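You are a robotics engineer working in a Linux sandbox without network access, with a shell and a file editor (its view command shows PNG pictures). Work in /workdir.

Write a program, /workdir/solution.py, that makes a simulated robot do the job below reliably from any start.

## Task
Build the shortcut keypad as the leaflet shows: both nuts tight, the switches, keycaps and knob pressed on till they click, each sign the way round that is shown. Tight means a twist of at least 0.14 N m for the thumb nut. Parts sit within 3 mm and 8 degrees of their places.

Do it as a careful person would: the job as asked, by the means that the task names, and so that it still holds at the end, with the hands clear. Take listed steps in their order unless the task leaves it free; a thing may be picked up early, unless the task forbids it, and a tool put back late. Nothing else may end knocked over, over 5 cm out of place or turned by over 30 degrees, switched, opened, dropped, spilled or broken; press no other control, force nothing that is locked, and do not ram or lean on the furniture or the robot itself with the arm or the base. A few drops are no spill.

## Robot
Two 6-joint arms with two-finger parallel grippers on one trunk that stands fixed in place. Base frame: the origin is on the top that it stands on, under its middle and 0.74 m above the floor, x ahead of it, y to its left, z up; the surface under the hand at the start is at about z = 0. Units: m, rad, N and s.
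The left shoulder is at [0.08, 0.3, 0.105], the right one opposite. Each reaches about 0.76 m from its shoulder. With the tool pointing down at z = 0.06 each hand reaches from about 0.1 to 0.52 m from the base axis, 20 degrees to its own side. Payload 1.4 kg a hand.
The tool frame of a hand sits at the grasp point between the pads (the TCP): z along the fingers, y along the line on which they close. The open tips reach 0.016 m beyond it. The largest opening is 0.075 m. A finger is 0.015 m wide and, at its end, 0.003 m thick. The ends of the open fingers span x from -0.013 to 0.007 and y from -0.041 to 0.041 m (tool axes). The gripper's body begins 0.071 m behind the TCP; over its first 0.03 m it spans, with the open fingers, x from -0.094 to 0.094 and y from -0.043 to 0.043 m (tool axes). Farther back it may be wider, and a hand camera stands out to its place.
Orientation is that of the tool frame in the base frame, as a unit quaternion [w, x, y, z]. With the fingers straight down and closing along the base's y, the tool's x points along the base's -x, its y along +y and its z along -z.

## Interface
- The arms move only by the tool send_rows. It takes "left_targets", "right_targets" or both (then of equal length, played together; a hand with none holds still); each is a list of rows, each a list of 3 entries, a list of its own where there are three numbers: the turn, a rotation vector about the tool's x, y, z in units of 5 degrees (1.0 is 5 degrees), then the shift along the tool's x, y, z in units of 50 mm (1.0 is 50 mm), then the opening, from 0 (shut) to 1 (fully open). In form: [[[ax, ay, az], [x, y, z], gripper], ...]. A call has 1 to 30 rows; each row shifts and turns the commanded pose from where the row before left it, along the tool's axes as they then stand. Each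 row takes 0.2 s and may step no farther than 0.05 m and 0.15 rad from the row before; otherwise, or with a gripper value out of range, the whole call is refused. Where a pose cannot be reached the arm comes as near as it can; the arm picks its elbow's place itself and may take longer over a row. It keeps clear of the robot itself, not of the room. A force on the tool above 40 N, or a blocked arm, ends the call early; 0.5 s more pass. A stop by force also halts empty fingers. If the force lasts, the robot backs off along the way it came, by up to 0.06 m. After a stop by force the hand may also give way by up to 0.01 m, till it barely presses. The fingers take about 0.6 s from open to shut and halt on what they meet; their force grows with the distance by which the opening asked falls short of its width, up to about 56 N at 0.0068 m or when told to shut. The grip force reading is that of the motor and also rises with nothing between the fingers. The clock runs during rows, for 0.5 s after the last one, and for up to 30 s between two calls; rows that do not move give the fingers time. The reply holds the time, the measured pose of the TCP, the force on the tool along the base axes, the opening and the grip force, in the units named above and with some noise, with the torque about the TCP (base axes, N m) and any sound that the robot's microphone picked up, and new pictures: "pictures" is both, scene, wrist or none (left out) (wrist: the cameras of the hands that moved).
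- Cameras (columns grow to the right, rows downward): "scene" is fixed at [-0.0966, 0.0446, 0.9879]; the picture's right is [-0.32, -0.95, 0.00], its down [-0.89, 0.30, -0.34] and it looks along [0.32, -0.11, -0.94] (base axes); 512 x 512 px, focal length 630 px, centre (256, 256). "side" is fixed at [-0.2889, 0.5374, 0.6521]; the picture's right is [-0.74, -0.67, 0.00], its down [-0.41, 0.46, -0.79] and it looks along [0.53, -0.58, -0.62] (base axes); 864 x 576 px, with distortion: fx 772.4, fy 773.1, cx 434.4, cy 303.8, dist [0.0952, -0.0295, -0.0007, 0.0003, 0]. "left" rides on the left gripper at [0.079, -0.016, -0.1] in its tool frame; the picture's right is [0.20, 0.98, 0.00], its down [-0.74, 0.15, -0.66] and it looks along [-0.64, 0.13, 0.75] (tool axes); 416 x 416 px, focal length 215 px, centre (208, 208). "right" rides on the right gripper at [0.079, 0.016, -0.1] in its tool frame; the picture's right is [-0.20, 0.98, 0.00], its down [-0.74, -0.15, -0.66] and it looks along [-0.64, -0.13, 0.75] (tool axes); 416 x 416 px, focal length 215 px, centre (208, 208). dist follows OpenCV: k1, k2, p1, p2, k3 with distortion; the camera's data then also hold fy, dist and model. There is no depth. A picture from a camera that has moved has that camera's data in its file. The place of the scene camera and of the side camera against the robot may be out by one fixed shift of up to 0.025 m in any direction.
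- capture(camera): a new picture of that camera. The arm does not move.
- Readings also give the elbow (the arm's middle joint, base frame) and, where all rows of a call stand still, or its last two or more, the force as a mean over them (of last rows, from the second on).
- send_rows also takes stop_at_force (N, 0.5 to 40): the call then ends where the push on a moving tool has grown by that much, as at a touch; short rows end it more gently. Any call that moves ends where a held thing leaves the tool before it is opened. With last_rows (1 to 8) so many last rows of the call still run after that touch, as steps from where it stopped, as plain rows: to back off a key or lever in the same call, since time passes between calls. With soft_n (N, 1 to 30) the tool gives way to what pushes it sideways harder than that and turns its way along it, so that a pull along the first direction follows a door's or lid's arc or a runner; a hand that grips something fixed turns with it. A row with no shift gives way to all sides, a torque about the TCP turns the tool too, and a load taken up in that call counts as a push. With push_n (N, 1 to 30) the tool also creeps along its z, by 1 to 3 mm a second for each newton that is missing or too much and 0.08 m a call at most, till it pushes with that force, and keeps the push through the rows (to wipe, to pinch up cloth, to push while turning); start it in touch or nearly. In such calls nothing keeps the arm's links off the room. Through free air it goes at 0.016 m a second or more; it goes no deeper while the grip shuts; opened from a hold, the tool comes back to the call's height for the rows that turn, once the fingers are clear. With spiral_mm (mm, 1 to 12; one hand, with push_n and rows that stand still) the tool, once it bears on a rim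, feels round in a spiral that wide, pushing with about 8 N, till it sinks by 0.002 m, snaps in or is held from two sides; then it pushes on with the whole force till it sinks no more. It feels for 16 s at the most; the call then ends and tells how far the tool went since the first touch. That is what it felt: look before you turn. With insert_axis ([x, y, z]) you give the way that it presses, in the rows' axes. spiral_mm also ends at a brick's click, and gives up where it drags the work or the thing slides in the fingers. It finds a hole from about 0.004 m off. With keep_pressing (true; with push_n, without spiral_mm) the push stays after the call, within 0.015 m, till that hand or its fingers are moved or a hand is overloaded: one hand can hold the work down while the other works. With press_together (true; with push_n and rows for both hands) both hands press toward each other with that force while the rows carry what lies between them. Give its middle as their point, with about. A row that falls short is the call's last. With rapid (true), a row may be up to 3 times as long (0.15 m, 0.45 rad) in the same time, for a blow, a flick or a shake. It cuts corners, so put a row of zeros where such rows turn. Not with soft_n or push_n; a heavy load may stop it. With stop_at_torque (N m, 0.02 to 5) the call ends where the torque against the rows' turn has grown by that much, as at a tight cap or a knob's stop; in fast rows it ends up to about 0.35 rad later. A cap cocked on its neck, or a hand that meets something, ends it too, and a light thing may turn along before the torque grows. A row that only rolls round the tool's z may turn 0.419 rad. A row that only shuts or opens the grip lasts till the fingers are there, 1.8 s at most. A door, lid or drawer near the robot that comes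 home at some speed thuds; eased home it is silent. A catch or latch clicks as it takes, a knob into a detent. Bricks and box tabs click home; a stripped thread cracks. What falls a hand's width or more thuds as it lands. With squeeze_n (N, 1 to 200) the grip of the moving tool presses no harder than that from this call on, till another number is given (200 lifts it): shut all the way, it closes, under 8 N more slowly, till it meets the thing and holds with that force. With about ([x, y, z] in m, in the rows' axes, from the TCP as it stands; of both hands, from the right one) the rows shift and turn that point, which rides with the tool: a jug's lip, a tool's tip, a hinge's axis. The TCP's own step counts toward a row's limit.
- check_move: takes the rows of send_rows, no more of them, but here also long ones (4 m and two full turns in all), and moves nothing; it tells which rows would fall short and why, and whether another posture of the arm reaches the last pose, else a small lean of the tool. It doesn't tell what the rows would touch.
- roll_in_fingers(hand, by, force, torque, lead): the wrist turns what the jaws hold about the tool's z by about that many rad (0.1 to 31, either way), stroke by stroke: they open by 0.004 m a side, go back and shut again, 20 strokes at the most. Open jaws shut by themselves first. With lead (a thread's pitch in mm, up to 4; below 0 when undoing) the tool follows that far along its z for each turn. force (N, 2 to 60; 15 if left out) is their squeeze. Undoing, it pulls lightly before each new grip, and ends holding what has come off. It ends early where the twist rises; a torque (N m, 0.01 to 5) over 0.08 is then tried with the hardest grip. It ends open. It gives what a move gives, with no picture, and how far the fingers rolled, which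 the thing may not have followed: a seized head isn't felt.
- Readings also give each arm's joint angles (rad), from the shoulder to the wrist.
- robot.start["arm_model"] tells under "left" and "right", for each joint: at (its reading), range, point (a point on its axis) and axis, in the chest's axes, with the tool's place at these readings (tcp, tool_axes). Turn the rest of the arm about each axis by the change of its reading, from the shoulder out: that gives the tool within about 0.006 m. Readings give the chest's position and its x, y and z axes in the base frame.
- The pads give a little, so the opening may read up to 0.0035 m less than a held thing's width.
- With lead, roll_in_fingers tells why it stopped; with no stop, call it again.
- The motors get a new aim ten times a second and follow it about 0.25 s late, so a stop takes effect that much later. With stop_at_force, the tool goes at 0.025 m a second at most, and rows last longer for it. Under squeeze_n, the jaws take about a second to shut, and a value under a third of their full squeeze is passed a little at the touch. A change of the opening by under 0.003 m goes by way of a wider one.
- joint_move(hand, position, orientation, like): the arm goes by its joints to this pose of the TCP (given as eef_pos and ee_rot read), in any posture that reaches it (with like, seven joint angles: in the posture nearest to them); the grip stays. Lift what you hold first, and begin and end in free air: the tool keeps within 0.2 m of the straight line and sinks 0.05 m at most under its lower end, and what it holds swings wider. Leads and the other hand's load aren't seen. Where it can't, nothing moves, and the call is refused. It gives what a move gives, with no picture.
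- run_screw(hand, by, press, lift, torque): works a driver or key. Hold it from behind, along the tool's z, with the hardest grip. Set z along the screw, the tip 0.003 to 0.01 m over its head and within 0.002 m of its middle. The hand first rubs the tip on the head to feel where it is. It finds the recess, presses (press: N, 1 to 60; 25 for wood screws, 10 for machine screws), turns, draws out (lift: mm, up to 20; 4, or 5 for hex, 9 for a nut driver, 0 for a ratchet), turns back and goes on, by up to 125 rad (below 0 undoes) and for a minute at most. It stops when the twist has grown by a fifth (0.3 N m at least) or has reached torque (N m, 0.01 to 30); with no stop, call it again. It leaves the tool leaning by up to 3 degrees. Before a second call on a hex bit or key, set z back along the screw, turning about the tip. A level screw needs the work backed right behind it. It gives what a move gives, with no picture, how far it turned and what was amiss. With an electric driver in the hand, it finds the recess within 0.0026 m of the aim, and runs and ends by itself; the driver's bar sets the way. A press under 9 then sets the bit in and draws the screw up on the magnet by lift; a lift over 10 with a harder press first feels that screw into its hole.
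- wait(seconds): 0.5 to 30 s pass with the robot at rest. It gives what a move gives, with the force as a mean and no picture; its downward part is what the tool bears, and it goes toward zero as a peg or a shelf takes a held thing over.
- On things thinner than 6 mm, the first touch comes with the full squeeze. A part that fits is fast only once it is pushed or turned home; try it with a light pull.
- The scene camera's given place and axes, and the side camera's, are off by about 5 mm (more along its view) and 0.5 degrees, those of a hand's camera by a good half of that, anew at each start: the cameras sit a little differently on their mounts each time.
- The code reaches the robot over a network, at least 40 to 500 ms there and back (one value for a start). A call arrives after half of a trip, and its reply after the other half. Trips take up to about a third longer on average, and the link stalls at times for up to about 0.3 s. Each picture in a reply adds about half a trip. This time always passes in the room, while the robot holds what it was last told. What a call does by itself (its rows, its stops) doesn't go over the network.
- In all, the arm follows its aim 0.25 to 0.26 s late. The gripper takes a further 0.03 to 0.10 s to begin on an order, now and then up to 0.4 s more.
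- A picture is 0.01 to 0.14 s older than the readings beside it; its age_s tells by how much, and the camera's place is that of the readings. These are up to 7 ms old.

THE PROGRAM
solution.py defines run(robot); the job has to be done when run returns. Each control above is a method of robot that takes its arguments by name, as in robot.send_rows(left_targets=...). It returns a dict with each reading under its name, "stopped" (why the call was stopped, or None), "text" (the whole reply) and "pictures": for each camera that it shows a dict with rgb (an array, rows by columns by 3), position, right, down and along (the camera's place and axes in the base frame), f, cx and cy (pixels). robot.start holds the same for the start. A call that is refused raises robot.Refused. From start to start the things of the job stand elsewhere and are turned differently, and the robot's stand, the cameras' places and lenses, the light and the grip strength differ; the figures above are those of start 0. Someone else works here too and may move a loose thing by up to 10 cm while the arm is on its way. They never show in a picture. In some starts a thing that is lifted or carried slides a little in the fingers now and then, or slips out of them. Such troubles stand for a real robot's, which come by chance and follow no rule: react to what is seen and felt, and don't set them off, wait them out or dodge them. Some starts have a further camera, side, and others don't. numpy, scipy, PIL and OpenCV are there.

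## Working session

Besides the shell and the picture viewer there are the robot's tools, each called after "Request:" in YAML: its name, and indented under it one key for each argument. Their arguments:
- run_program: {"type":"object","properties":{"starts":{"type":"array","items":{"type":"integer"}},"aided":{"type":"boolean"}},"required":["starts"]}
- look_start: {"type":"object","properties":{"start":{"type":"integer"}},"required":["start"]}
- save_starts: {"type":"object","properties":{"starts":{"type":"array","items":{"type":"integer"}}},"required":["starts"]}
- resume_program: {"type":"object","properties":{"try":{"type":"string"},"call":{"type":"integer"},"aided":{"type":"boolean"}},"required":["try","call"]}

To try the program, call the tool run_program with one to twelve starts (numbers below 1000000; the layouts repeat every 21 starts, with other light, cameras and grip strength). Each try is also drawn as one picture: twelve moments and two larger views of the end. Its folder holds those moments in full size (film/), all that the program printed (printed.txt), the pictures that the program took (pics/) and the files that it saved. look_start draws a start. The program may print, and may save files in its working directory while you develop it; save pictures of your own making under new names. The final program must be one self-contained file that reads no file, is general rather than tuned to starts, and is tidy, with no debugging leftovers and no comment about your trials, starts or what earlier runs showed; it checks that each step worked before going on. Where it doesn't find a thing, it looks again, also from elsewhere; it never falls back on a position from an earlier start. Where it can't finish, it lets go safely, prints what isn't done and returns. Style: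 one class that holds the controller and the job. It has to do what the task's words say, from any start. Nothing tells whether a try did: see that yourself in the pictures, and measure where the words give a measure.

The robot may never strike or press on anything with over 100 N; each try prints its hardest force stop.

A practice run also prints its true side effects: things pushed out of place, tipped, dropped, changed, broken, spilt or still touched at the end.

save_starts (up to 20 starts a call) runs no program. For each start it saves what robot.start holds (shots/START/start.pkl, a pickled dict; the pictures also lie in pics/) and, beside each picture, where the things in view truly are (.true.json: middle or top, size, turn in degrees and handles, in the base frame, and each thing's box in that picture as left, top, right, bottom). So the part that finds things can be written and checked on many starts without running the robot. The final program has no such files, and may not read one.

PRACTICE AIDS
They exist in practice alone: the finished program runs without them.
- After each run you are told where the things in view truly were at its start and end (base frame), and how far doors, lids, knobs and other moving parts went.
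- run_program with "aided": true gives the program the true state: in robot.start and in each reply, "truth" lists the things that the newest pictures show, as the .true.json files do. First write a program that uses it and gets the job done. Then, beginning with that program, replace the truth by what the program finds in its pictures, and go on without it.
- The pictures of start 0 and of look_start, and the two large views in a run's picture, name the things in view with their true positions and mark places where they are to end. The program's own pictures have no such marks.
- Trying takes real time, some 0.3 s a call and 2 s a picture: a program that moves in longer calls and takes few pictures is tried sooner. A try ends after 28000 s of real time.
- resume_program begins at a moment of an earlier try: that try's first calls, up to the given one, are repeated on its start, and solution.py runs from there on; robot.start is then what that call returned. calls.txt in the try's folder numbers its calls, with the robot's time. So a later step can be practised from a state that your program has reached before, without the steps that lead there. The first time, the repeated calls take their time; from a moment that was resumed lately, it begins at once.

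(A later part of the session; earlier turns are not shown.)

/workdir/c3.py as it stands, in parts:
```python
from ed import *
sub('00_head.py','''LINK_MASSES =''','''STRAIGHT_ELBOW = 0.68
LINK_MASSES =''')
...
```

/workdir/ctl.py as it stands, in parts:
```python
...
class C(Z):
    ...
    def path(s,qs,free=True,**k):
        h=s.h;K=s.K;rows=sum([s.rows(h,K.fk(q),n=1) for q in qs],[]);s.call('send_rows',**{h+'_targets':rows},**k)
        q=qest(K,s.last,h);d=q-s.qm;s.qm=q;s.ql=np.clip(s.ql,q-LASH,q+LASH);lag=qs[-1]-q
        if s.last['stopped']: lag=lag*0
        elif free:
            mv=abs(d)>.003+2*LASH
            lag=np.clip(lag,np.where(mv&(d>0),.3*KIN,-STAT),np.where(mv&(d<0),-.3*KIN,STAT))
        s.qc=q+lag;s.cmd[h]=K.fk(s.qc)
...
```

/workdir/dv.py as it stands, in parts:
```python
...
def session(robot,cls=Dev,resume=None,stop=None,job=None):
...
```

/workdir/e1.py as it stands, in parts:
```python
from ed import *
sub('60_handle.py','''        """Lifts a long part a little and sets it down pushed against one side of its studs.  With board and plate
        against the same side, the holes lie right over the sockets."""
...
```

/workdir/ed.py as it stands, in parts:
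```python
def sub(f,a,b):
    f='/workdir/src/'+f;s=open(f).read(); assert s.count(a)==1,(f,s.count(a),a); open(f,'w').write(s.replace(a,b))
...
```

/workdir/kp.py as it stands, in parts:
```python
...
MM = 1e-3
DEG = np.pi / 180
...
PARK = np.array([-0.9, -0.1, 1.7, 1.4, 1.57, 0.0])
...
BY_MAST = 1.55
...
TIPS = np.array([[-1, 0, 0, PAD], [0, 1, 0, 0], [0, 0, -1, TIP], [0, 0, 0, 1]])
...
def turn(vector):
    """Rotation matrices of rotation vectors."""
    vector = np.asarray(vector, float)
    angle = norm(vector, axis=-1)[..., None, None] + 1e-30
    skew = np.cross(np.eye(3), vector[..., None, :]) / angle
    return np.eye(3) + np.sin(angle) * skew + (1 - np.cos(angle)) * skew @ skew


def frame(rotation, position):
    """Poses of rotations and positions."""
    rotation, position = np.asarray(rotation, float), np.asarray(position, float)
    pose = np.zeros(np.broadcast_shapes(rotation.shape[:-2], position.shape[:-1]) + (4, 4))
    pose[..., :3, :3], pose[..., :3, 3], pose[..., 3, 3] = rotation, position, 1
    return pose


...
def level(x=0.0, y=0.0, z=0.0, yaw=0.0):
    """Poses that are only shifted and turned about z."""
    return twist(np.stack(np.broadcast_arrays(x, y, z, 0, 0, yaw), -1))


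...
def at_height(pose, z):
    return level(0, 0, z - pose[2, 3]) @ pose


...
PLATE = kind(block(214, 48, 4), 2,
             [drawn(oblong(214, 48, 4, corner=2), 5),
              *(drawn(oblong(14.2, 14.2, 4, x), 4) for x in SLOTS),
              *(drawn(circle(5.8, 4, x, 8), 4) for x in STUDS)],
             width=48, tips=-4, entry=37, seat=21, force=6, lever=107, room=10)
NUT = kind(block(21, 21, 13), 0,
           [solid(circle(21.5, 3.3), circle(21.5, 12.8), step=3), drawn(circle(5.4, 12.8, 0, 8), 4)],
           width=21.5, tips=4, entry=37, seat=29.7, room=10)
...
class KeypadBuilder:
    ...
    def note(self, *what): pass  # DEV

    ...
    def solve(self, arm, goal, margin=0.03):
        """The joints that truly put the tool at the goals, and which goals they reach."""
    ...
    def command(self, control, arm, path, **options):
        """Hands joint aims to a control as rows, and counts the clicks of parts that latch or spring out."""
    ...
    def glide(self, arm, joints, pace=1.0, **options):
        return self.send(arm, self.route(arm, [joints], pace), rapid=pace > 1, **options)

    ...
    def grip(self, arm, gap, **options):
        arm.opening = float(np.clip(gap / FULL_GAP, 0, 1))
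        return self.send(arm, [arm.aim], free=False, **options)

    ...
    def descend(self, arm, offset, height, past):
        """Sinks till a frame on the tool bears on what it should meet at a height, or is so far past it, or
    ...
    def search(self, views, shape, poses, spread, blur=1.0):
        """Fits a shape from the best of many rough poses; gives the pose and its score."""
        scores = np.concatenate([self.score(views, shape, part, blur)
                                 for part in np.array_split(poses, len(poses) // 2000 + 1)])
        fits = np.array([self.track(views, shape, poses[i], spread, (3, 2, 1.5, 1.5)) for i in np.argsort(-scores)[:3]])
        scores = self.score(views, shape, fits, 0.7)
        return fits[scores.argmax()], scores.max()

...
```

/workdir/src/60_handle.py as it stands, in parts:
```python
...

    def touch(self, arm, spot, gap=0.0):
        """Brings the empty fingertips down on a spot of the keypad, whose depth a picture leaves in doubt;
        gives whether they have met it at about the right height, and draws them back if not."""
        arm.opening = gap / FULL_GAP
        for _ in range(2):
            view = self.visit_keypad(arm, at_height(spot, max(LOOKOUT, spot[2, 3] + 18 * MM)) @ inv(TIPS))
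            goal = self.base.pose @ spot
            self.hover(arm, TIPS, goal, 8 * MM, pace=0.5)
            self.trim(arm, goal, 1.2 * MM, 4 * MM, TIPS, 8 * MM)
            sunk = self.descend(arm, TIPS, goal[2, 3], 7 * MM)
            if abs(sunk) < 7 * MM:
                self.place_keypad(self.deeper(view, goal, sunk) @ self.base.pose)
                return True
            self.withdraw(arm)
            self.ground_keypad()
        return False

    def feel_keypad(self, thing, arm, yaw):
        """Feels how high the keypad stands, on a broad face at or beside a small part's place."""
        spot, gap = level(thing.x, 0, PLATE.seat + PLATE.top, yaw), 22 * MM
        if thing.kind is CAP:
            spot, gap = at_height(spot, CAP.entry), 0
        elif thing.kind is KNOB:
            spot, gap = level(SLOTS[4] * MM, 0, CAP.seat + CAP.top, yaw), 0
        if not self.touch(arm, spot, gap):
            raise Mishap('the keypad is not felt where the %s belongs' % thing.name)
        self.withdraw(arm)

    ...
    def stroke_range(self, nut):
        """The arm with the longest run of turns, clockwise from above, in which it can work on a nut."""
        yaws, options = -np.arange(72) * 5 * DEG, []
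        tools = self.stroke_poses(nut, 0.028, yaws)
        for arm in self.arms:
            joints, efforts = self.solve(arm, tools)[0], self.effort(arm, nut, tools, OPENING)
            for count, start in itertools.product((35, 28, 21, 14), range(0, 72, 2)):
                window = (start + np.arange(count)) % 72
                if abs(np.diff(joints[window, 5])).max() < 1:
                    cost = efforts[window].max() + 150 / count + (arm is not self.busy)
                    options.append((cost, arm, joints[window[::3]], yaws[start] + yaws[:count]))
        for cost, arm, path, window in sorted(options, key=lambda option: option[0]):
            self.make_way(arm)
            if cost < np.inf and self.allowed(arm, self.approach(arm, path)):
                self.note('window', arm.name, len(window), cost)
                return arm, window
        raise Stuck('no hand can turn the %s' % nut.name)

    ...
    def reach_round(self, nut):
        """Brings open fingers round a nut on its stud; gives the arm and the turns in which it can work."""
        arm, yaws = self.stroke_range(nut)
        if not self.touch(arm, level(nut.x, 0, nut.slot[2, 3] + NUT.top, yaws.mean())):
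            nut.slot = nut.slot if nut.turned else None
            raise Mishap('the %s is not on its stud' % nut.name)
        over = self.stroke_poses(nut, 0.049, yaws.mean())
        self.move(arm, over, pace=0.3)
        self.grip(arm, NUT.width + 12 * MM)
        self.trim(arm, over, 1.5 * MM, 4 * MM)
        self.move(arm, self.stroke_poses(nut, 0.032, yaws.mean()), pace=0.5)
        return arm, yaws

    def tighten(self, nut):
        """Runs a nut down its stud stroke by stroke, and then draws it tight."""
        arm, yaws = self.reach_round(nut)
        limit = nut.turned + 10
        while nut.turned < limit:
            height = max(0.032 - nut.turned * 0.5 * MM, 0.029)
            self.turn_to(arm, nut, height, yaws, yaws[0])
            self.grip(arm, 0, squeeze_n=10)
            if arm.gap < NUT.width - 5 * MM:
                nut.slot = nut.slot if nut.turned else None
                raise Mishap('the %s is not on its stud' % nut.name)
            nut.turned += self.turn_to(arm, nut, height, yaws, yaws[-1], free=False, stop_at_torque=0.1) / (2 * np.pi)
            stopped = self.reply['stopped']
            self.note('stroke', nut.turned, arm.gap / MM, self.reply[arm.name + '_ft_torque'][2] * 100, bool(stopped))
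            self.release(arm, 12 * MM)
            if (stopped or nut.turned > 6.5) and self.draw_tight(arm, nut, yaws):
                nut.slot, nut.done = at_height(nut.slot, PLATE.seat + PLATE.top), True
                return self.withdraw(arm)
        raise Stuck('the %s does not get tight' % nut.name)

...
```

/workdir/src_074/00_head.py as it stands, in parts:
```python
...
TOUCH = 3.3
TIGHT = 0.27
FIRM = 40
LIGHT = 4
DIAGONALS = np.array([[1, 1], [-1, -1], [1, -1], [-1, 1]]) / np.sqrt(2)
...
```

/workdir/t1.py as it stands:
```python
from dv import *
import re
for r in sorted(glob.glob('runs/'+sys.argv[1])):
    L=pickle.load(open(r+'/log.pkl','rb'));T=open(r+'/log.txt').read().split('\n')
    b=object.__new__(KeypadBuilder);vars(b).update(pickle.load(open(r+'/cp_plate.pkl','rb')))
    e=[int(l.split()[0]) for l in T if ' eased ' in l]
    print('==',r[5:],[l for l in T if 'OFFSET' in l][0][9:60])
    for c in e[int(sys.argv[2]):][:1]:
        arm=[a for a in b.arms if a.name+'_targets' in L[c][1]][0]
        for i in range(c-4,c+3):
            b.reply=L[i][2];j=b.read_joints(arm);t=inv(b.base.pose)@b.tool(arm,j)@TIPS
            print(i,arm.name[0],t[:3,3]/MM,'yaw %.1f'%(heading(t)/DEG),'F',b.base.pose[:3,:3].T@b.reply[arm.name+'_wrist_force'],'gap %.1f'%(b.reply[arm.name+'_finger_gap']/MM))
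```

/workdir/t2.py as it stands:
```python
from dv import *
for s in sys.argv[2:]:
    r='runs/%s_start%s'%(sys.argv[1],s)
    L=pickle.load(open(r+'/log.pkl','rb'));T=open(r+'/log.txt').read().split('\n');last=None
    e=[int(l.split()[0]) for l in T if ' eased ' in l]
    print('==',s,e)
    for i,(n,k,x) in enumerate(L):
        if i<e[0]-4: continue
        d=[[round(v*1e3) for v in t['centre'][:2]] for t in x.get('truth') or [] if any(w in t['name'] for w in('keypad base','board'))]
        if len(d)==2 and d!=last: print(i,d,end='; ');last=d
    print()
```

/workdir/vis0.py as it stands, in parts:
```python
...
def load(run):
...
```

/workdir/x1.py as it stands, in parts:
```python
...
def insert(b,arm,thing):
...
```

View /workdir/runs/076_start223/film.png

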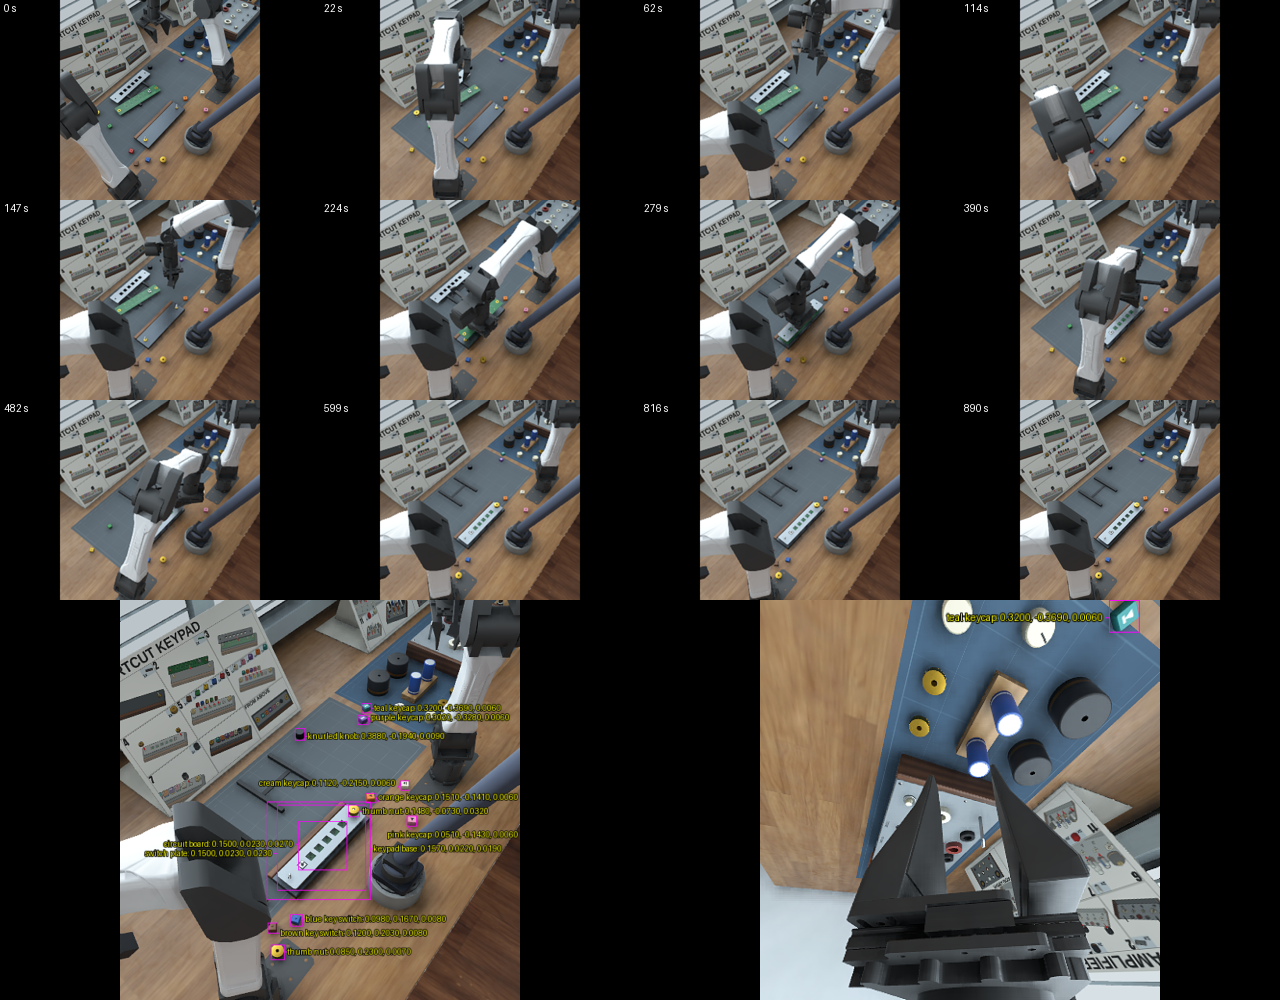

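```bash
cd /workdir; grep -E "stroke|draw" runs/076_start400/log.txt | awk '$1<=440' | cut -c1-60 | awk '{printf "%s %s %s %s | ", $4,$5,$6,$7}'; echo; grep -v -E "trim|stroke" runs/076_start301/log.txt | awk '$1>=134 && $1<=570' | grep -E "plan|located|window|confirm" | cut -c1-120
```

```text
0.26 21.1 5.0 False | 0.52 20.3 3.0 False | 0.78 20.1 3.0 False | 1.0 21.1 5.0 False | 1.3 21.2 0.00 False | 1.6 20.1 5.0 False | 1.8 20.1 6.0 False | 2.1 21.2 4.0 False | 2.4 21.4 4.0 False | 2.6 21.5 5.0 False | 2.9 21.6 3.0 False | 3.1 20.3 5.0 False | 3.4 19.9 6.0 False | 3.7 21.3 7.0 False | 3.9 20.4 5.0 False | 4.2 21.2 5.0 True | [0.0 2.0 0.0 -1.0 | 4.4 21.5 4.0 False | 4.7 21.3 1.0 False | 5.0 21.1 2.0 False | 5.2 21.3 5.0 False | 5.5 21.2 6.0 False | 5.7 21.6 3.0 False | 6.0 20.1 4.0 False | 6.3 20.8 7.0 False | 6.5 21.0 9.0 False | [0.0 1.0 10.0 10.0 | 6.8 0.00 -3.0 True | [0.0 8.0 0.0 2.0 | 6.8 21.1 1.0 True | [0.0 -2.0 -2.0 15.0 | 
432 264s plan first nut True left False 23.9 5.5 310 10.0 [300.0 -40.0]
434 283s confirm first nut 0.39 [-1.1 0.8 -0.0] 0 #21 | z0-13 t0
453 302s plan first nut True left True 0.74 0.00 2 10.0 [241.8 257.9]
461 314s confirm first nut 0.29 [-1.0 -1.0 -0.1] 0 #24 | z0-13 t0
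486 338s window left 35 6.4
570 460s plan second nut True left False 7.6 1.0 11 10.0 [300.0 -40.0]
```

```bash
cd /workdir; cat > exp077.py <<'E'
import sys,os;sys.path.insert(0,'/workdir')
from dv import *
import re
class Exp(Dev):
    def job(s):
        for a in s.arms: s.glide(a,PARK)
        foot=s.arms[0].points[0];R=[]
        for arm,bearings in (s.arms[0],(0,-35,-70,-90,-135,90)),(s.arms[1],(-35,-70,-90)):
            for gap in (0,26,36):
                s.grip(arm,gap*MM)
                for be in bearings:
                    for tilt in ((0,15,30,45) if arm.side>0 else (25,40,55)):
                        for spin in (0,90,180,270):
                            rs=np.arange(135,50,-5)*MM
                            p=foot[:2]+np.outer(rs,[np.cos(be*DEG),np.sin(be*DEG)])
                            h=be*DEG if arm.side>0 else -np.pi/2
                            T=level(p[:,0],p[:,1],.008,h)@frame(turn([0,tilt*DEG,0]),[0,0,0])@level(yaw=spin*DEG)@inv(TIPS)
                            j,ok=s.solve(arm,T,.015);n=len(ok) if ok.all() else ok.argmin()
                            if n==0: continue
                            hub=s.hub(j[0],j[0,0]>BY_MAST)
                            pre=np.vstack([np.linspace(arm.aim,s.hub(arm.aim,True),2)[1:],np.linspace(s.hub(arm.aim,True),hub,7)[1:],np.linspace(hub,j[0],4)[1:-1]])
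                            t=s.command(s.robot.check_move,arm,np.vstack([pre,j[:n]]))['text']
                            m=re.search(r'short: row (\d+)',t);k=int(m.group(1))-1-len(pre) if m else n
                            R.append((arm.name,gap,be,tilt,spin,int(rs[k-1]/MM+.5) if k>0 else 999,'b' if m else 'k'))
        pickle.dump(R,open('map.pkl','wb'))
def run(robot): session(robot,Exp,job=Exp.job)
E
cp exp077.py solution.py
```

```text
(no output)
```

Request:
run_program:
  starts: [223]
  aided: true

```text
start 223: the program ran to its end; ended at 106 s after 305 calls; force stops 0; side effects: none; picture: runs/077_start223/film.png
truly, at the start (base frame, m): keypad base middle [0.157, 0.022, 0.019], turned 89.0 degrees; circuit board middle [0.302, -0.014, 0.019], turned -103.0 degrees; switch plate middle [0.377, -0.05, 0.012], turned -90.0 degrees; thumb nut middle [0.387, 0.142, 0.007], turned 11.0 degrees; thumb nut middle [0.055, 0.135, 0.007], turned 169.0 degrees; red key switch middle [0.165, 0.179, 0.008], turned -162.0 degrees; blue key switch middle [0.098, 0.167, 0.008], turned 20.0 degrees; yellow key switch middle [0.281, 0.263, 0.008], turned -150.0 degrees; green key switch middle [0.302, 0.153, 0.008], turned -16.0 degrees; brown key switch middle [0.12, 0.203, 0.008], turned 39.0 degrees; teal keycap middle [0.32, -0.369, 0.006], turned 68.0 degrees; orange keycap middle [0.151, -0.141, 0.006], turned 44.0 degrees; purple keycap middle [0.302, -0.328, 0.006], turned -105.0 degrees; pink keycap middle [0.051, -0.143, 0.006], turned -61.0 degrees; cream keycap middle [0.112, -0.215, 0.006], turned -58.0 degrees; knurled knob middle [0.388, -0.194, 0.009], turned -119.0 degrees
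truly, at the end (base frame, m): keypad base middle [0.157, 0.022, 0.019], turned 89.0 degrees; circuit board middle [0.302, -0.014, 0.019], turned -103.0 degrees; switch plate middle [0.377, -0.05, 0.012], turned -90.0 degrees; thumb nut middle [0.387, 0.142, 0.007], turned 11.0 degrees; thumb nut middle [0.055, 0.135, 0.007], turned 169.0 degrees; red key switch middle [0.165, 0.179, 0.008], turned -162.0 degrees; blue key switch middle [0.098, 0.167, 0.008], turned 20.0 degrees; yellow key switch middle [0.281, 0.263, 0.008], turned -150.0 degrees; green key switch middle [0.302, 0.153, 0.008], turned -16.0 degrees; brown key switch middle [0.12, 0.203, 0.008], turned 39.0 degrees; teal keycap middle [0.32, -0.369, 0.006], turned 68.0 degrees; orange keycap middle [0.151, -0.141, 0.006], turned 44.0 degrees; purple keycap middle [0.302, -0.328, 0.006], turned -105.0 degrees; pink keycap middle [0.051, -0.143, 0.006], turned -61.0 degrees; cream keycap middle [0.112, -0.215, 0.006], turned -58.0 degrees; knurled knob middle [0.388, -0.194, 0.009], turned -119.0 degrees
cpu 4
```

```bash
cd /workdir; python - <<'E'
import pickle,collections
R=pickle.load(open('runs/077_start223/map.pkl','rb'));D=collections.defaultdict(list)
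for a,g,b,t,s,r,w in R: D[a,b,g].append((r,t,s,w))
for k in sorted(D): print(k,' '.join('%d(t%d s%d %s)'%x for x in sorted(D[k])[:7]))
E
```

```text
('left', -135, 0) 55(t30 s270 k) 55(t45 s270 k) 60(t45 s0 b) 70(t45 s90 b) 75(t15 s270 b) 80(t30 s90 b) 90(t15 s90 b)
('left', -135, 26) 60(t45 s270 b) 65(t30 s270 b) 65(t45 s0 b) 80(t15 s270 b) 80(t45 s90 b) 90(t30 s0 b) 90(t30 s90 b)
('left', -135, 36) 65(t45 s270 b) 70(t30 s270 b) 70(t45 s0 b) 80(t45 s90 b) 85(t15 s270 b) 90(t30 s0 b) 95(t30 s90 b)
('left', -90, 0) 100(t30 s90 b) 110(t15 s90 b) 110(t15 s270 b) 120(t0 s90 b) 120(t0 s270 b) 125(t15 s0 b) 999(t0 s0 b)
('left', -90, 26) 115(t30 s90 b) 120(t15 s270 b) 125(t15 s0 b) 125(t15 s90 b) 135(t0 s90 b) 135(t0 s270 b) 999(t0 s0 b)
('left', -90, 36) 120(t30 s90 b) 125(t15 s0 b) 125(t15 s90 b) 125(t15 s270 b) 999(t0 s0 b) 999(t0 s90 b) 999(t0 s270 b)
('left', -70, 0) 85(t45 s90 b) 90(t45 s0 b) 90(t45 s270 b) 95(t30 s0 b) 95(t30 s90 b) 100(t15 s90 b) 100(t30 s270 b)
('left', -70, 26) 90(t45 s0 b) 100(t30 s0 b) 105(t45 s90 b) 105(t45 s270 b) 110(t30 s90 b) 110(t30 s270 b) 115(t15 s90 b)
('left', -70, 36) 90(t45 s0 b) 100(t30 s0 b) 110(t45 s90 b) 110(t45 s270 b) 115(t30 s90 b) 115(t30 s270 b) 120(t15 s90 b)
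('left', -35, 0) 55(t30 s90 k) 55(t45 s90 k) 55(t45 s270 k) 60(t45 s0 b) 70(t30 s270 b) 80(t15 s90 b) 80(t15 s270 b)
('left', -35, 26) 55(t45 s90 k) 60(t30 s90 b) 60(t45 s0 b) 65(t45 s270 b) 80(t15 s90 b) 80(t30 s270 b) 90(t15 s270 b)
('left', -35, 36) 55(t45 s90 k) 60(t45 s0 b) 65(t30 s90 b) 70(t45 s270 b) 80(t30 s270 b) 85(t15 s90 b) 90(t30 s0 b)
('left', 0, 0) 55(t30 s90 k) 55(t30 s270 k) 55(t45 s90 k) 55(t45 s270 k) 60(t45 s0 b) 75(t15 s270 b) 80(t15 s90 b)
('left', 0, 26) 55(t30 s270 k) 55(t45 s90 k) 55(t45 s270 k) 60(t30 s90 b) 60(t45 s0 b) 80(t15 s90 b) 80(t15 s270 b)
('left', 0, 36) 55(t45 s90 k) 55(t45 s270 k) 60(t30 s270 b) 60(t45 s0 b) 65(t30 s90 b) 85(t15 s90 b) 85(t15 s270 b)
('left', 90, 0) 90(t45 s90 b) 95(t45 s0 b) 95(t45 s270 b) 100(t30 s0 b) 100(t30 s90 b) 100(t30 s270 b) 105(t15 s90 b)
('left', 90, 26) 95(t45 s0 b) 100(t30 s0 b) 110(t45 s90 b) 110(t45 s270 b) 115(t30 s90 b) 115(t30 s270 b) 120(t15 s0 b)
('left', 90, 36) 90(t45 s0 b) 95(t30 s0 b) 115(t45 s90 b) 115(t45 s270 b) 120(t15 s0 b) 120(t30 s90 b) 120(t30 s270 b)
('right', -90, 0) 120(t55 s90 b) 125(t25 s90 b) 125(t40 s90 b) 999(t25 s180 b) 999(t25 s270 b) 999(t40 s180 b) 999(t40 s270 b)
('right', -90, 26) 135(t25 s180 b) 999(t25 s90 b) 999(t25 s270 b) 999(t40 s90 b) 999(t40 s180 b) 999(t40 s270 b) 999(t55 s90 b)
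('right', -90, 36) 135(t25 s180 b) 999(t25 s90 b) 999(t25 s270 b) 999(t40 s90 b) 999(t40 s180 b) 999(t40 s270 b) 999(t55 s90 b)
('right', -70, 0) 115(t25 s90 b) 115(t40 s90 b) 115(t55 s90 b) 115(t55 s180 b) 120(t40 s180 b) 120(t40 s270 b) 120(t55 s270 b)
('right', -70, 26) 125(t25 s90 b) 125(t40 s90 b) 125(t55 s90 b) 125(t55 s180 b) 125(t55 s270 b) 130(t40 s180 b) 130(t40 s270 b)
('right', -70, 36) 125(t55 s90 b) 130(t25 s90 b) 130(t40 s90 b) 130(t40 s180 b) 130(t55 s180 b) 135(t40 s270 b) 999(t25 s180 b)
('right', -35, 0) 60(t40 s90 b) 65(t25 s90 b) 65(t55 s90 b) 75(t55 s180 b) 80(t40 s180 b) 105(t25 s180 b) 105(t25 s270 b)
('right', -35, 26) 65(t40 s90 b) 65(t55 s90 b) 75(t25 s90 b) 90(t40 s180 b) 90(t55 s180 b) 105(t25 s270 b) 110(t40 s270 b)
('right', -35, 36) 60(t55 s90 b) 70(t40 s90 b) 75(t25 s90 b) 95(t40 s180 b) 95(t55 s180 b) 105(t25 s270 b) 105(t55 s270 b)
```

```bash
cd /workdir; python t2.py 076 301 220 223 224 | cut -c1-400; for s in 301 220 224; do python t1.py 076_start$s 0;  python t1.py 076_start$s 1; done | cut -c1-90
```

```text
== 301 [91, 126, 483, 653, 787, 923, 958, 996, 1029]
87 [[248, 164], [255, 164]]; 91 [[248, 164], [254, 164]]; 92 [[248, 164], [255, 164]]; 543 [[247, 164], [255, 164]]; 715 [[247, 164], [254, 164]]; 
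== 220 [94, 127, 163, 346, 458, 576, 606, 697, 730]
90 [[246, 96], [252, 96]]; 91 [[246, 96], [253, 96]]; 92 [[246, 96], [253, 95]]; 93 [[246, 96], [252, 95]]; 94 [[245, 95], [252, 95]]; 195 [[245, 96], [252, 95]]; 345 [[245, 95], [252, 95]]; 380 [[244, 95], [252, 95]]; 388 [[244, 95], [251, 95]]; 390 [[244, 95], [252, 95]]; 392 [[244, 95], [251, 95]]; 412 [[244, 95], [252, 95]]; 474 [[244, 95], [251, 95]]; 
== 223 [92, 129, 182]
88 [[157, 22], [150, 22]]; 89 [[157, 22], [150, 21]]; 91 [[157, 22], [150, 22]]; 129 [[157, 22], [150, 23]]; 149 [[157, 22], [150, 22]]; 180 [[157, 22], [150, 23]]; 197 [[157, 22], [150, 22]]; 229 [[157, 22], [150, 23]]; 241 [[157, 22], [150, 22]]; 245 [[157, 22], [150, 23]]; 
== 224 [97, 131, 172, 281, 402, 530, 559, 590, 622]
93 [[248, 5], [255, 3]]; 218 [[248, 5], [254, 3]]; 
== 076_start301 OFFSET v1 -36:(-0.02 0.79)n1 -12:(-0.07 0.89)n1 12:
87 l [60.2 -0.9 34.2] yaw 0.1 F [-0.6 -0.6 -0.5] gap 10.9
88 l [61.1 -0.7 27.5] yaw 0.1 F [0.3 0.6 0. ] gap 10.9
89 l [61.7 -2.2 20.1] yaw -0.1 F [-1.   0.4  5.4] gap 10.9
90 l [63.6 -2.6 20.3] yaw 0.1 F [-3.1  2.8  0.1] gap 10.9
91 l [66.9 -6.4 20.6] yaw 0.8 F [-3.4  1.9  0.5] gap 18.9
92 l [64.5 -5.5 21.1] yaw 1.0 F [-0.5 -0.9 -0.4] gap 23.2
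93 l [64.2 -4.1 45.3] yaw 0.9 F [ 0.   0.3 -0.5] gap 23.2
== 076_start301 OFFSET v1 -36:(-0.02 0.79)n1 -12:(-0.07 0.89)n1 12:
122 l [-20.4  -1.8  27.9] yaw -0.2 F [-0.4 -1.  -1. ] gap 47.5
123 l [-19.2  -1.6  23.3] yaw -0.2 F [-0.1  0.8 -1.4] gap 47.5
124 l [-17.5  -2.5  16.4] yaw -0.2 F [-1.6  0.8  6.7] gap 47.5
125 l [-17.1  -3.3  17. ] yaw -0.2 F [-3.8  4.4  0.5] gap 47.5
126 l [-11.8  -7.5  16. ] yaw -0.2 F [-1.3  2.1 -0.8] gap 55.8
127 l [-11.9  -6.4  16.2] yaw -0.3 F [-0.3  0.   0.1] gap 65.6
128 l [-12.6  -5.6  41.8] yaw -0.1 F [ 0.7  0.2 -1.1] gap 65.6
== 076_start220 OFFSET v0 -36:(0.04 0.27)n1 -12:(0.06 0.24)n1 12:(0
90 l [59.9 -1.8 35.6] yaw -0.0 F [-0.9  0.4 -0.6] gap 11.0
91 l [59.3 -0.7 26. ] yaw -0.3 F [ 1.8  0.  -0.7] gap 11.0
92 l [61.  -1.  19.6] yaw -0.1 F [1.3 1.1 7. ] gap 11.0
93 l [63.1 -2.8 20.3] yaw -0.1 F [-4.2  2.2  0.9] gap 11.0
94 l [69.8 -6.9 20.3] yaw 0.5 F [-2.   1.   0.4] gap 18.9
95 l [68.3 -6.8 20.6] yaw 0.8 F [-0.1 -0.4  0.5] gap 22.9
96 l [67.1 -5.8 42.3] yaw 0.9 F [ 0.6  0.3 -1.7] gap 22.9
== 076_start220 OFFSET v0 -36:(0.04 0.27)n1 -12:(0.06 0.24)n1 12:(0
123 l [-22.6  -1.   29.2] yaw 0.1 F [-0.7 -0.5 -1.2] gap 47.2
124 l [-22.4  -1.3  21.7] yaw 0.2 F [ 0.7  1.4 -0.8] gap 47.2
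125 l [-20.6  -2.5  16.1] yaw -0.1 F [-0.4  1.   5.7] gap 47.2
126 l [-19.3  -3.   16.6] yaw -0.1 F [-2.3  3.3  0.2] gap 47.2
127 l [-11.   -7.2  15.2] yaw -0.2 F [-0.6  2.  -0. ] gap 55.8
128 l [-13.7  -7.9  16.3] yaw -0.0 F [-1.2  0.2  0.5] gap 65.7
129 l [-14.9  -7.4  43.1] yaw -0.1 F [ 0.4  0.4 -0.7] gap 65.7
== 076_start224 OFFSET v0 -12:(0.39 -0.07)n1 36:(0.41 -0.09)n1
93 r [60.6  0.2 26.6] yaw 90.1 F [ 0.  -0.6 -0.8] gap 10.7
94 r [61.4  0.4 25.5] yaw 90.2 F [ 1.  -0.3 -0.5] gap 10.7
95 r [60.5  0.6 19. ] yaw 90.2 F [-0.3  1.   7.8] gap 10.7
96 r [62.5 -2.4 19.6] yaw 90.5 F [-4.1  1.1  0.9] gap 10.7
97 r [65.8 -5.6 20.1] yaw 90.8 F [-2.6  2.5 -0.1] gap 19.2
98 r [65.3 -4.8 20.4] yaw 90.6 F [ 0.6  0.2 -0.9] gap 23.1
99 r [66.6 -4.  44.7] yaw 90.4 F [-1.6  0.4 -0.7] gap 23.1
== 076_start224 OFFSET v0 -12:(0.39 -0.07)n1 36:(0.41 -0.09)n1
127 l [-20.8  -1.   28.3] yaw 0.5 F [-0.5 -0.4 -0.2] gap 47.2
128 l [-21.   -1.   21.2] yaw 0.2 F [ 0.8  0.8 -0.3] gap 47.2
129 l [-20.6  -1.9  16.8] yaw 0.1 F [0.6 0.8 7.8] gap 47.2
130 l [-18.4  -3.3  17.4] yaw -0.1 F [-3.1  1.9 -1.1] gap 47.2
131 l [-14.3  -7.2  17.7] yaw -0.2 F [-2.   1.4 -0.9] gap 55.8
132 l [-15.1  -6.2  17.9] yaw -0.1 F [-0.5  0.1 -0.3] gap 65.7
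133 l [-20.3  -4.5  41.7] yaw 0.0 F [ 1.3  1.6 -0.5] gap 65.7
```

```bash
cd /workdir; cat > e2.py <<'E'
from ed import *
f='60_handle.py'
sub(f,'''    def touch(self, arm, spot, gap=0.0):''','''    def touch(self, arm, spot, gap=0.0, doubt=7 * MM):''')
sub(f,'''            sunk = self.descend(arm, TIPS, goal[2, 3], 7 * MM)
            if abs(sunk) < 7 * MM:''','''            sunk = self.descend(arm, TIPS, goal[2, 3], doubt)
            if abs(sunk) < doubt:''')
sub(f,'''        if not self.touch(arm, spot, gap):''','''        if not self.touch(arm, spot, gap, 13 * MM):''')
sub(f,'''nut.slot[2, 3] + NUT.top, yaws.mean())):''','''nut.slot[2, 3] + NUT.top, yaws.mean()), doubt=10 * MM):''')
sub(f,'''joints[window[::3]], yaws''','''joints[[*window[:-1:4], window[-1]]], yaws''')
sub(f,'''            stopped = self.reply['stopped']
''','''            nut.slot = at_height(nut.slot, np.interp(nut.turned, [0, RUN_DOWN], [NUT.seat, PLATE.seat + PLATE.top]))
            stopped = self.reply['stopped']
''')
sub(f,'''nut.turned > 6.5)''','''nut.turned > RUN_DOWN)''')
sub('00_head.py','''TIGHT = 0.27
''','''TIGHT = 0.27
RUN_DOWN = 6.5
''')
E
python e2.py; ./mk.sh; python fin.py; grep -n "nut.slot\|\.turned" src/*.py | cut -c1-170; sed -n 1,255p src/40_find.py
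```

```text
1962 lines; long: []
unused defs ['run', '__init__', '__init__']
unused consts []
src/60_handle.py:517:        if not self.touch(arm, level(nut.x, 0, nut.slot[2, 3] + NUT.top, yaws.mean()), doubt=10 * MM):
src/60_handle.py:518:            nut.slot = nut.slot if nut.turned else None
src/60_handle.py:530:        limit = nut.turned + 10
src/60_handle.py:531:        while nut.turned < limit:
src/60_handle.py:532:            height = max(0.032 - nut.turned * 0.5 * MM, 0.029)
src/60_handle.py:536:                nut.slot = nut.slot if nut.turned else None
src/60_handle.py:538:            nut.turned += self.turn_to(arm, nut, height, yaws, yaws[-1], free=False, stop_at_torque=0.1) / (2 * np.pi)
src/60_handle.py:539:            nut.slot = at_height(nut.slot, np.interp(nut.turned, [0, RUN_DOWN], [NUT.seat, PLATE.seat + PLATE.top]))
src/60_handle.py:541:            self.note('stroke', nut.turned, arm.gap / MM, self.reply[arm.name + '_ft_torque'][2] * 100, bool(stopped))
src/60_handle.py:543:            if (stopped or nut.turned > RUN_DOWN) and self.draw_tight(arm, nut, yaws):
src/60_handle.py:544:                nut.slot, nut.done = at_height(nut.slot, PLATE.seat + PLATE.top), True

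    # ------------------------------------------------------------------ finding the parts

    def chart(self, views, middle, half, pixel, floor=0.0):
        """A map of what lies on a floor round a point, with the direction of its edges as a doubled angle."""
        size = tuple(int(2 * extent / pixel) for extent in np.broadcast_to(half, 2))
        total, edges, weight = 0.0, 0.0, 1e-12
        for view in views:
            image, worth = self.flatten(view, level(*middle, floor + 9 * MM), size, pixel)
            worth = cv2.erode(worth.astype(np.float32), np.ones((3, 3))) ** 4
            down, right = np.gradient(image, axis=(0, 1))
            field = ((down - 1j * right) ** 2).sum(2) / ((down ** 2 + right ** 2).sum(2) + 50)
            total, edges, weight = total + image * worth[..., None], edges + field * worth, weight + worth
        places = np.stack(np.meshgrid(*(pixel * (np.arange(n) - (n - 1) / 2) for n in size)), -1) + middle
        image, edges = (total / weight[..., None]).clip(0, 255).astype(np.uint8), edges / weight
        offsets = np.add.outer(1j * span(15 * MM, pixel), span(15 * MM, pixel))
        ring = np.exp(-0.5 * ((abs(offsets) - 9.5 * MM) / (2.5 * MM)) ** 2 + 2j * np.angle(offsets))
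        arcs = [ring * np.exp(6 * np.cos(np.angle(offsets) - angle * DEG)) for angle in range(0, 360, 45)]
        closed = np.sort([-correlate(edges, arc / abs(arc).sum()) for arc in arcs], 0)
        return Record(image=image, plain=cv2.medianBlur(image, 7), edges=edges, seen=weight > 1e-5, places=places,
                      pixel=pixel, floor=floor, spots=cv2.GaussianBlur(closed[:3].mean(0), (0, 0), 1))

    @staticmethod
    def peaks(response, chart, count):
        """The rows and columns of a map's highest peaks."""
        highest = maximum_filter(response, int(20 * MM / chart.pixel))
        rows, columns = np.nonzero((response == highest) & (response > 0) & chart.seen)
        best = np.argsort(-response[rows, columns])[:count]
        return rows[best], columns[best]

    def spot_small(self, thing, chart):
        """Rough poses where the map has the part's colour inside a small outline, and how closed that is."""
        free = ~self.taken(chart.places, thing, chart.floor)
        best = self.peaks(chart.spots * likeness(chart.plain, thing.colours) * free - 0.04, chart, 5)
        return zip(level(*chart.places[best].T, chart.floor), np.minimum(chart.spots[best] / 0.3, 1) ** 0.5)

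    def spot_long(self, thing, chart):
        """Rough poses where the map has the part's colour and edges that run like its outline."""
        kind, alike = thing.kind, likeness(chart.image, thing.colours) * chart.seen
        x, y = np.meshgrid(*[span(0.135, chart.pixel)] * 2)
        yaws, responses = np.arange(0, 360 if kind is BASE else 180, 3) * DEG, []
        for yaw in yaws:
            own = np.stack([x, y], -1) @ turn([0, 0, yaw])[:2, :2]
            past = abs(own - kind.middle[:2]) - kind.half[:2]
            outline = np.exp(-0.5 * (past.max(2) / (3 * MM)) ** 2 + 2j * yaw) * np.where(past.argmax(2), 1, -2)
            outside = (abs(own - kind.patch.middle[:2]) - kind.patch.half[:2]).max(2)
            body = (outside < 0) - 0.5 * ((outside > 0) & (outside < kind.patch.half[1] / 2))
            responses.append(correlate(chart.edges, outline / abs(outline).sum()).clip(0)
                             * correlate(alike, body / body.sum()).clip(0))
        best = self.peaks(np.max(responses, 0), chart, 3)
        height = chart.floor + 5 * MM * (kind is not BASE)
        return level(*chart.places[best].T, height, yaws[np.argmax(responses, 0)[best]])

    @staticmethod
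    def under(places, thing):
        own = (places - thing.pose[:2, 3]) @ thing.pose[:2, :2]
        return (abs(own - thing.kind.middle[:2]) < thing.kind.half[:2] + 4 * MM).all(-1)

    def taken(self, places, sought, floor=0.0):
        """Which places belong to other parts or to the leaflet, or lie off the keypad's face at a height."""
        taken = (places - self.rear[:2, 3]) @ self.rear[:2, 0] > 0
        if floor:
            taken = ~self.under(places, self.base) | (self.under(places, self.plate) != (floor > PLATE.seat))
        for thing in self.things:
            if thing is not sought and thing.pose is not None and not (floor and thing.kind.long):
                taken = taken | self.under(places, thing)
        return taken

    def best_views(self, views, point, count):
        worths = np.array([self.flatten(view, level(*point), (5, 5), 4 * MM)[1].min() for view in views])
        return [views[i] for i in np.argsort(-worths)[:count] if worths[i] > 0.3 * worths.max()]

    @staticmethod
    def around(pose, reach, yaws):
        """Level poses up to so many mm beside a pose, and turned from it by these degrees."""
        x, y, yaw = grid(span(reach, 1.5), span(reach, 1.5), yaws)
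        return levelled(pose) @ level(x * MM, y * MM, 0, yaw * DEG)

    def examine_small(self, thing, views, rough, closed=1.0):
        """Fits a small part near a rough pose, in all its forms if it may have tumbled.  The fit tells how sure
        it is, from 0 to 1."""
        views, fits = self.best_views(views, rough[:3, 3], 3), [Record(sure=0.0)]
        for form in thing.forms:
            if views and (thing.vague or form.kind is thing.kind):
                known = not (thing.vague or form.kind.upright)
                poses = self.around(rough, 6, span(10, 5) if known else form.kind.yaws)
                found = [self.search([view], form.shape, poses, [2, 2, 0.5, 0.1, 0.1, 8]) for view in views]
                sures = [closed * score * (known or self.coloured(thing, form.kind, [view], pose))
                         for view, (pose, score) in zip(views, found)]
                fits.append(Record(sure=np.mean(sorted(sures)[-2:]), pose=found[np.argmax(sures)][0]))
        return max(fits, key=lambda fit: fit.sure)

    def tell_form(self, thing, views):
        """Tells from close pictures of several sides how a part lies: by how well and how many edges match, and
        by a switch's black lower half.  Gives whether the part is there."""
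        fits = []
        for form in thing.forms:
            for half in np.array_split(form.kind.yaws, 1 + (form.kind.turns == 1)):
                rough = self.search(views, form.shape, self.around(thing.pose, 10.5, half), [2, 2, *[0.1] * 3, 8])[0]
                merit = 0.0
                for view in views:
                    pose, score = self.search([view], form.shape, rough[None], [1, 1, *[0.1] * 3, 1])
                    merit += score * self.visible(view, form.shape, pose)[1].sum() ** 0.72
                fits.append(Record(**vars(form), pose=pose, sure=merit * self.coloured(thing, form.kind, views, rough)))
        self.note('forms', np.array([fit.sure for fit in fits]))
        thing.vague = not self.adopt(thing, [fit for fit in fits if fit.sure > 7])
        if thing.kind in SWITCH.tumbled:
            black, top = (np.ptp([self.flatten(view, end, (5, 12), MM)[0] for view in views], axis=-1).sum()
                          for end in thing.pose @ level([-5.5 * MM, 7.5 * MM], 0, SWITCH.width))
            thing.pose = thing.pose @ level(yaw=np.pi * (black > top))
        return not thing.vague

    def examine_long(self, thing, views, rough):
        """The same for a long part, which may lie raised or aslant."""
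        views = [view for view in views if self.visible(view, thing.shape, rough)[1].sum() > 40]
        views = sorted(views, key=lambda view: norm(view.camera[:3, 3] - rough[:3, 3]))[:4]
        if not views:
            return Record(sure=0.0)
        flat = thing.kind is BASE
        x, y, z, yaw = grid(span(8, 2), span(8 if flat else 4, 2), [0] if flat else [-5, 0, 5], span(2, 2))
        spread = [3, 3, 1, 0.3, 0.3, 2] if flat else [3, 3, 4, 10, 3, 2]
        pose, score = self.search(views, thing.shape, rough @ level(x * MM, y * MM, z * MM, yaw * DEG), spread, 1.3)
        for pitch in (-24, 24) if not flat else ():
            other = self.search(views, thing.shape, pose @ level((pitch + span(2, 1)) * MM), spread)
            if other[1] > 1.05 * score:
                pose, score = other
                break
        return Record(sure=score * self.coloured(thing, thing.kind, views, pose), pose=pose)

    def coloured(self, thing, kind, views, pose):
        """How well the pictures show a part's colour where the part would be."""
        length, width = (kind.patch.half[:2] * 1.6 / MM).astype(int)
        plane = pose @ level(*kind.patch.middle[:2], min(kind.top, 9 * MM))
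        patches = [self.flatten(view, plane, (length, width), MM) for view in views]
        colours = np.vstack([image[worth > 0] for image, worth in patches])
        return np.percentile(likeness(colours, thing.colours), 70) if len(colours) > 20 else 0.0

    def find(self, thing, views, chart):
        """All that may be the part on a map.  What a hand has gone to in vain before counts for less."""
        if thing.kind.long:
            fits = [self.examine_long(thing, views, rough @ level(yaw=yaw))
                    for rough in self.spot_long(thing, chart) for yaw in (0, np.pi)[:1 + (thing.kind is BOARD)]]
        else:
            fits = [self.examine_small(thing, views, *spot) for spot in self.spot_small(thing, chart)]
        for fit, tool in itertools.product(fits, thing.tried):
            if fit.sure and norm((fit.pose - tool)[:2, 3]) < 15 * MM:
                fit.sure *= 0.88
        return [fit for fit in fits if fit.sure > (0.33 if thing.kind.long else 0.2)]

    def find_on_keypad(self, thing, views, pixel):
        """All that may be a dropped part on the keypad, where edges and colours easily mislead."""
        charts = [self.chart(views, self.base.pose[:2, 3], 0.16, pixel, floor * MM) for floor in (12, 25)]
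        fits = [fit for chart in charts for fit in self.find(thing, views, chart)]
        for fit in fits:
            fit.sure *= 0.8
        return [fit for fit in fits if fit.sure > 0.24 and all(
            norm((fit.pose - other.pose)[:2, 3]) > 13 * MM for other in self.things[3:] if other.slot is not None)]

    @staticmethod
    def adopt(thing, fits):
        """Takes the surest of the fits for a part; gives whether there is one."""
        if fits:
            vars(thing).update(vars(max(fits, key=lambda fit: fit.sure)))
        return bool(fits)

    def assign(self, things, options):
        """Gives each part one of its fits, so that no two share a place and all together are surest."""
        places = np.array([fit.pose[:2, 3] for fits in options for fit in fits]).reshape(-1, 2)
        places = [place for i, place in enumerate(places) if (norm(places[:i] - place, axis=1) > 14 * MM).all()]
        table = [[[fit for fit in fits if norm(fit.pose[:2, 3] - place) < 14 * MM] for place in places]
                 for fits in options]
        merits = [[max([fit.sure - 0.2 for fit in fits], default=0) for fits in row] for row in table]
        for row, column in zip(*linear_sum_assignment(merits, maximize=True)):
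            self.adopt(things[row], table[row][column])

    def find_parts(self):
        """Finds what it can in the survey, and what else stands on the table."""
        wide = self.chart(self.views, *self.table, 3 * MM)
        self.find_robot()
        for thing in (self.plate, self.board, self.base):
            if not self.adopt(thing, self.find(thing, self.views, wide)) and not self.locate(thing):
                raise Stuck('the %s is nowhere to be seen' % thing.name)
            if thing is self.plate:
                self.find_neighbours(wide)
        near = self.chart(self.views, *self.table, 1.5 * MM)
        self.assign(self.things[3:], [self.find(thing, self.views, near) for thing in self.things[3:]])
        grey = cv2.cvtColor(wide.image, cv2.COLOR_RGB2GRAY)
        known = maximum_filter(self.taken(wide.places, None), 3)
        self.clutter = cKDTree(wide.places[(grey < 0.72 * cv2.medianBlur(grey, 15)) & wide.seen & ~known])

    def find_robot(self):
        """Notes where the robot's mast and feet stand: as poses, half sizes and radii of rounded boxes."""
        views = [view for view in self.views if self.visible(view, MAST, np.eye(4))[1].sum() > 25]
        rough = level(*grid(span(21, 3), span(21, 3)) * MM)
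        mast = self.search(views, MAST, rough, [3, 3, 1, 0.1, 0.1, 0.1], 1.3)[0]
        for height, radius in (0.05, 0.051), (0.1, 0.036), (0.4, 0.025):
            self.fixtures.append((mast, [0, 0, height], radius))
        for arm in self.arms:
            foot = twist(arm.errors[2]) @ level(*arm.points[0, :2])
            self.fixtures += [(foot, [0.033, 0.1, 0.003], 0), (foot, [0, 0, 0.14], 0.04)]

    def find_neighbours(self, chart):
        """Notes the leaflet, which leans behind the plate, and the next kit, where this one's table ends."""
        white, (x, y) = chart.image.min(2).astype(np.float32), self.plate.pose[:2, 3]
        feet = level(*grid(x + np.arange(30, 130, 2) * MM, y, 0, span(14, 1) * DEG))
        lines = [carry(feet, grid(side * MM, span(0.18, 0.005), 0).T)[..., :2] for side in (5, -5)]
        beyond, before = (cv2.remap(white, np.float32((line - chart.places[0, 0]) / chart.pixel), None,
                                    cv2.INTER_LINEAR) for line in lines)
        self.rear = feet[np.median(beyond - before, 1).argmax()]
        self.table = (0.26, y + 0.06), (0.32, 0.45)
        self.fixtures += [(self.rear @ twist([0, 0, 0, 0, 0.5, 0]) @ level(0.05, 0, 0.15), [0.05, 0.27, 0.17], 0),
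                          (level(0.36, y - 0.75), [0.16, 0.36, 0.06], 0), (level(0.36, y - 0.9), [0.16, 0.36, 0.11], 0)]

    def rounds(self, thing):
        """From where to look for a part, and in which area: round where it was, all over the table twice, and
        behind each arm's foot.  That comes sooner if the part lay near there."""
        wide = [([(view.arm, view.joints - [aside, 0, 0, 0, 0, aside]) for view in self.views], self.table)
                for aside in (0.12, -0.2)]
        behind = [([(arm, joints) for joints in BEHIND], ((-0.04, 0.31 * arm.side), (0.12, 0.31))) for arm in self.arms]
        if thing.pose is None:
            return wide + behind
        x, y = middle = thing.pose[:2, 3]
        offs = [norm(view.camera[:2, 3] + 0.06 * view.camera[:2, 2] - middle) for view in self.views]
        nearest = [self.views[i] for i in sorted(np.argsort(offs)[:5])]
        near = [([(view.arm, view.joints) for view in nearest], (middle, 0.14 + thing.kind.half[0]))]
        if x < 0.11:
            near.append(behind.pop(int(y < 0)))
        return near + wide + behind

    def locate(self, thing):
        """Looks for a part again, from more and more places.  One that has been dropped may also lie on the keypad."""
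        pixel = (3 if thing.kind.long else 1.5) * MM
        vars(thing).update(vars(thing.forms[0]) if thing.upset else {}, vague=thing.upset and not thing.kind.long)
        for stations, area in self.rounds(thing):
            views = [self.travel(arm, joints, look=True) for arm, joints in stations]
            fits = self.find(thing, views, self.chart(views, *area, pixel))
            if thing.upset and all(fit.sure < 0.3 for fit in fits):
                fits += self.find_on_keypad(thing, views, pixel)
            if self.adopt(thing, fits):
                self.note('located', thing.name, thing.sure, thing.pose[:3, 3] / MM, [form.kind for form in thing.forms].index(thing.kind))
                return True
        thing.pose, doubted, thing.tried = None, thing.tried, []
        return bool(doubted) and self.locate(thing)

    def confirm(self, thing, view):
        """Finds a part in a close picture, near where it was; of its equal poses, keeps the nearest."""
        examine = self.examine_long if thing.kind.long else self.examine_small
        fit, before = examine(thing, [view], thing.pose), heading(thing.pose)
        self.note('confirm', thing.name, fit.sure, (getattr(fit, 'pose', thing.pose) - thing.pose)[:3, 3] / MM, [form.kind for form in thing.forms].index(getattr(fit, 'kind', thing.kind)), view, getattr(fit, 'shape', thing.shape), getattr(fit, 'pose', thing.pose))
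        if fit.sure < (0.26 if thing.kind.long else 0.18):
            return False
        self.adopt(thing, [fit])
        step = 2 * np.pi / (thing.kind.turns or 1000)
        thing.pose = fit.pose @ level(yaw=step * round(wrap(before - heading(fit.pose)) / step))
        return True
```

```bash
cd /workdir; cp -r src src_078; cp final.py final_078.py; cp final.py solution.py; python -c "import solution" && grep -c "note(\|DEV" solution.py
```

```text
0
```

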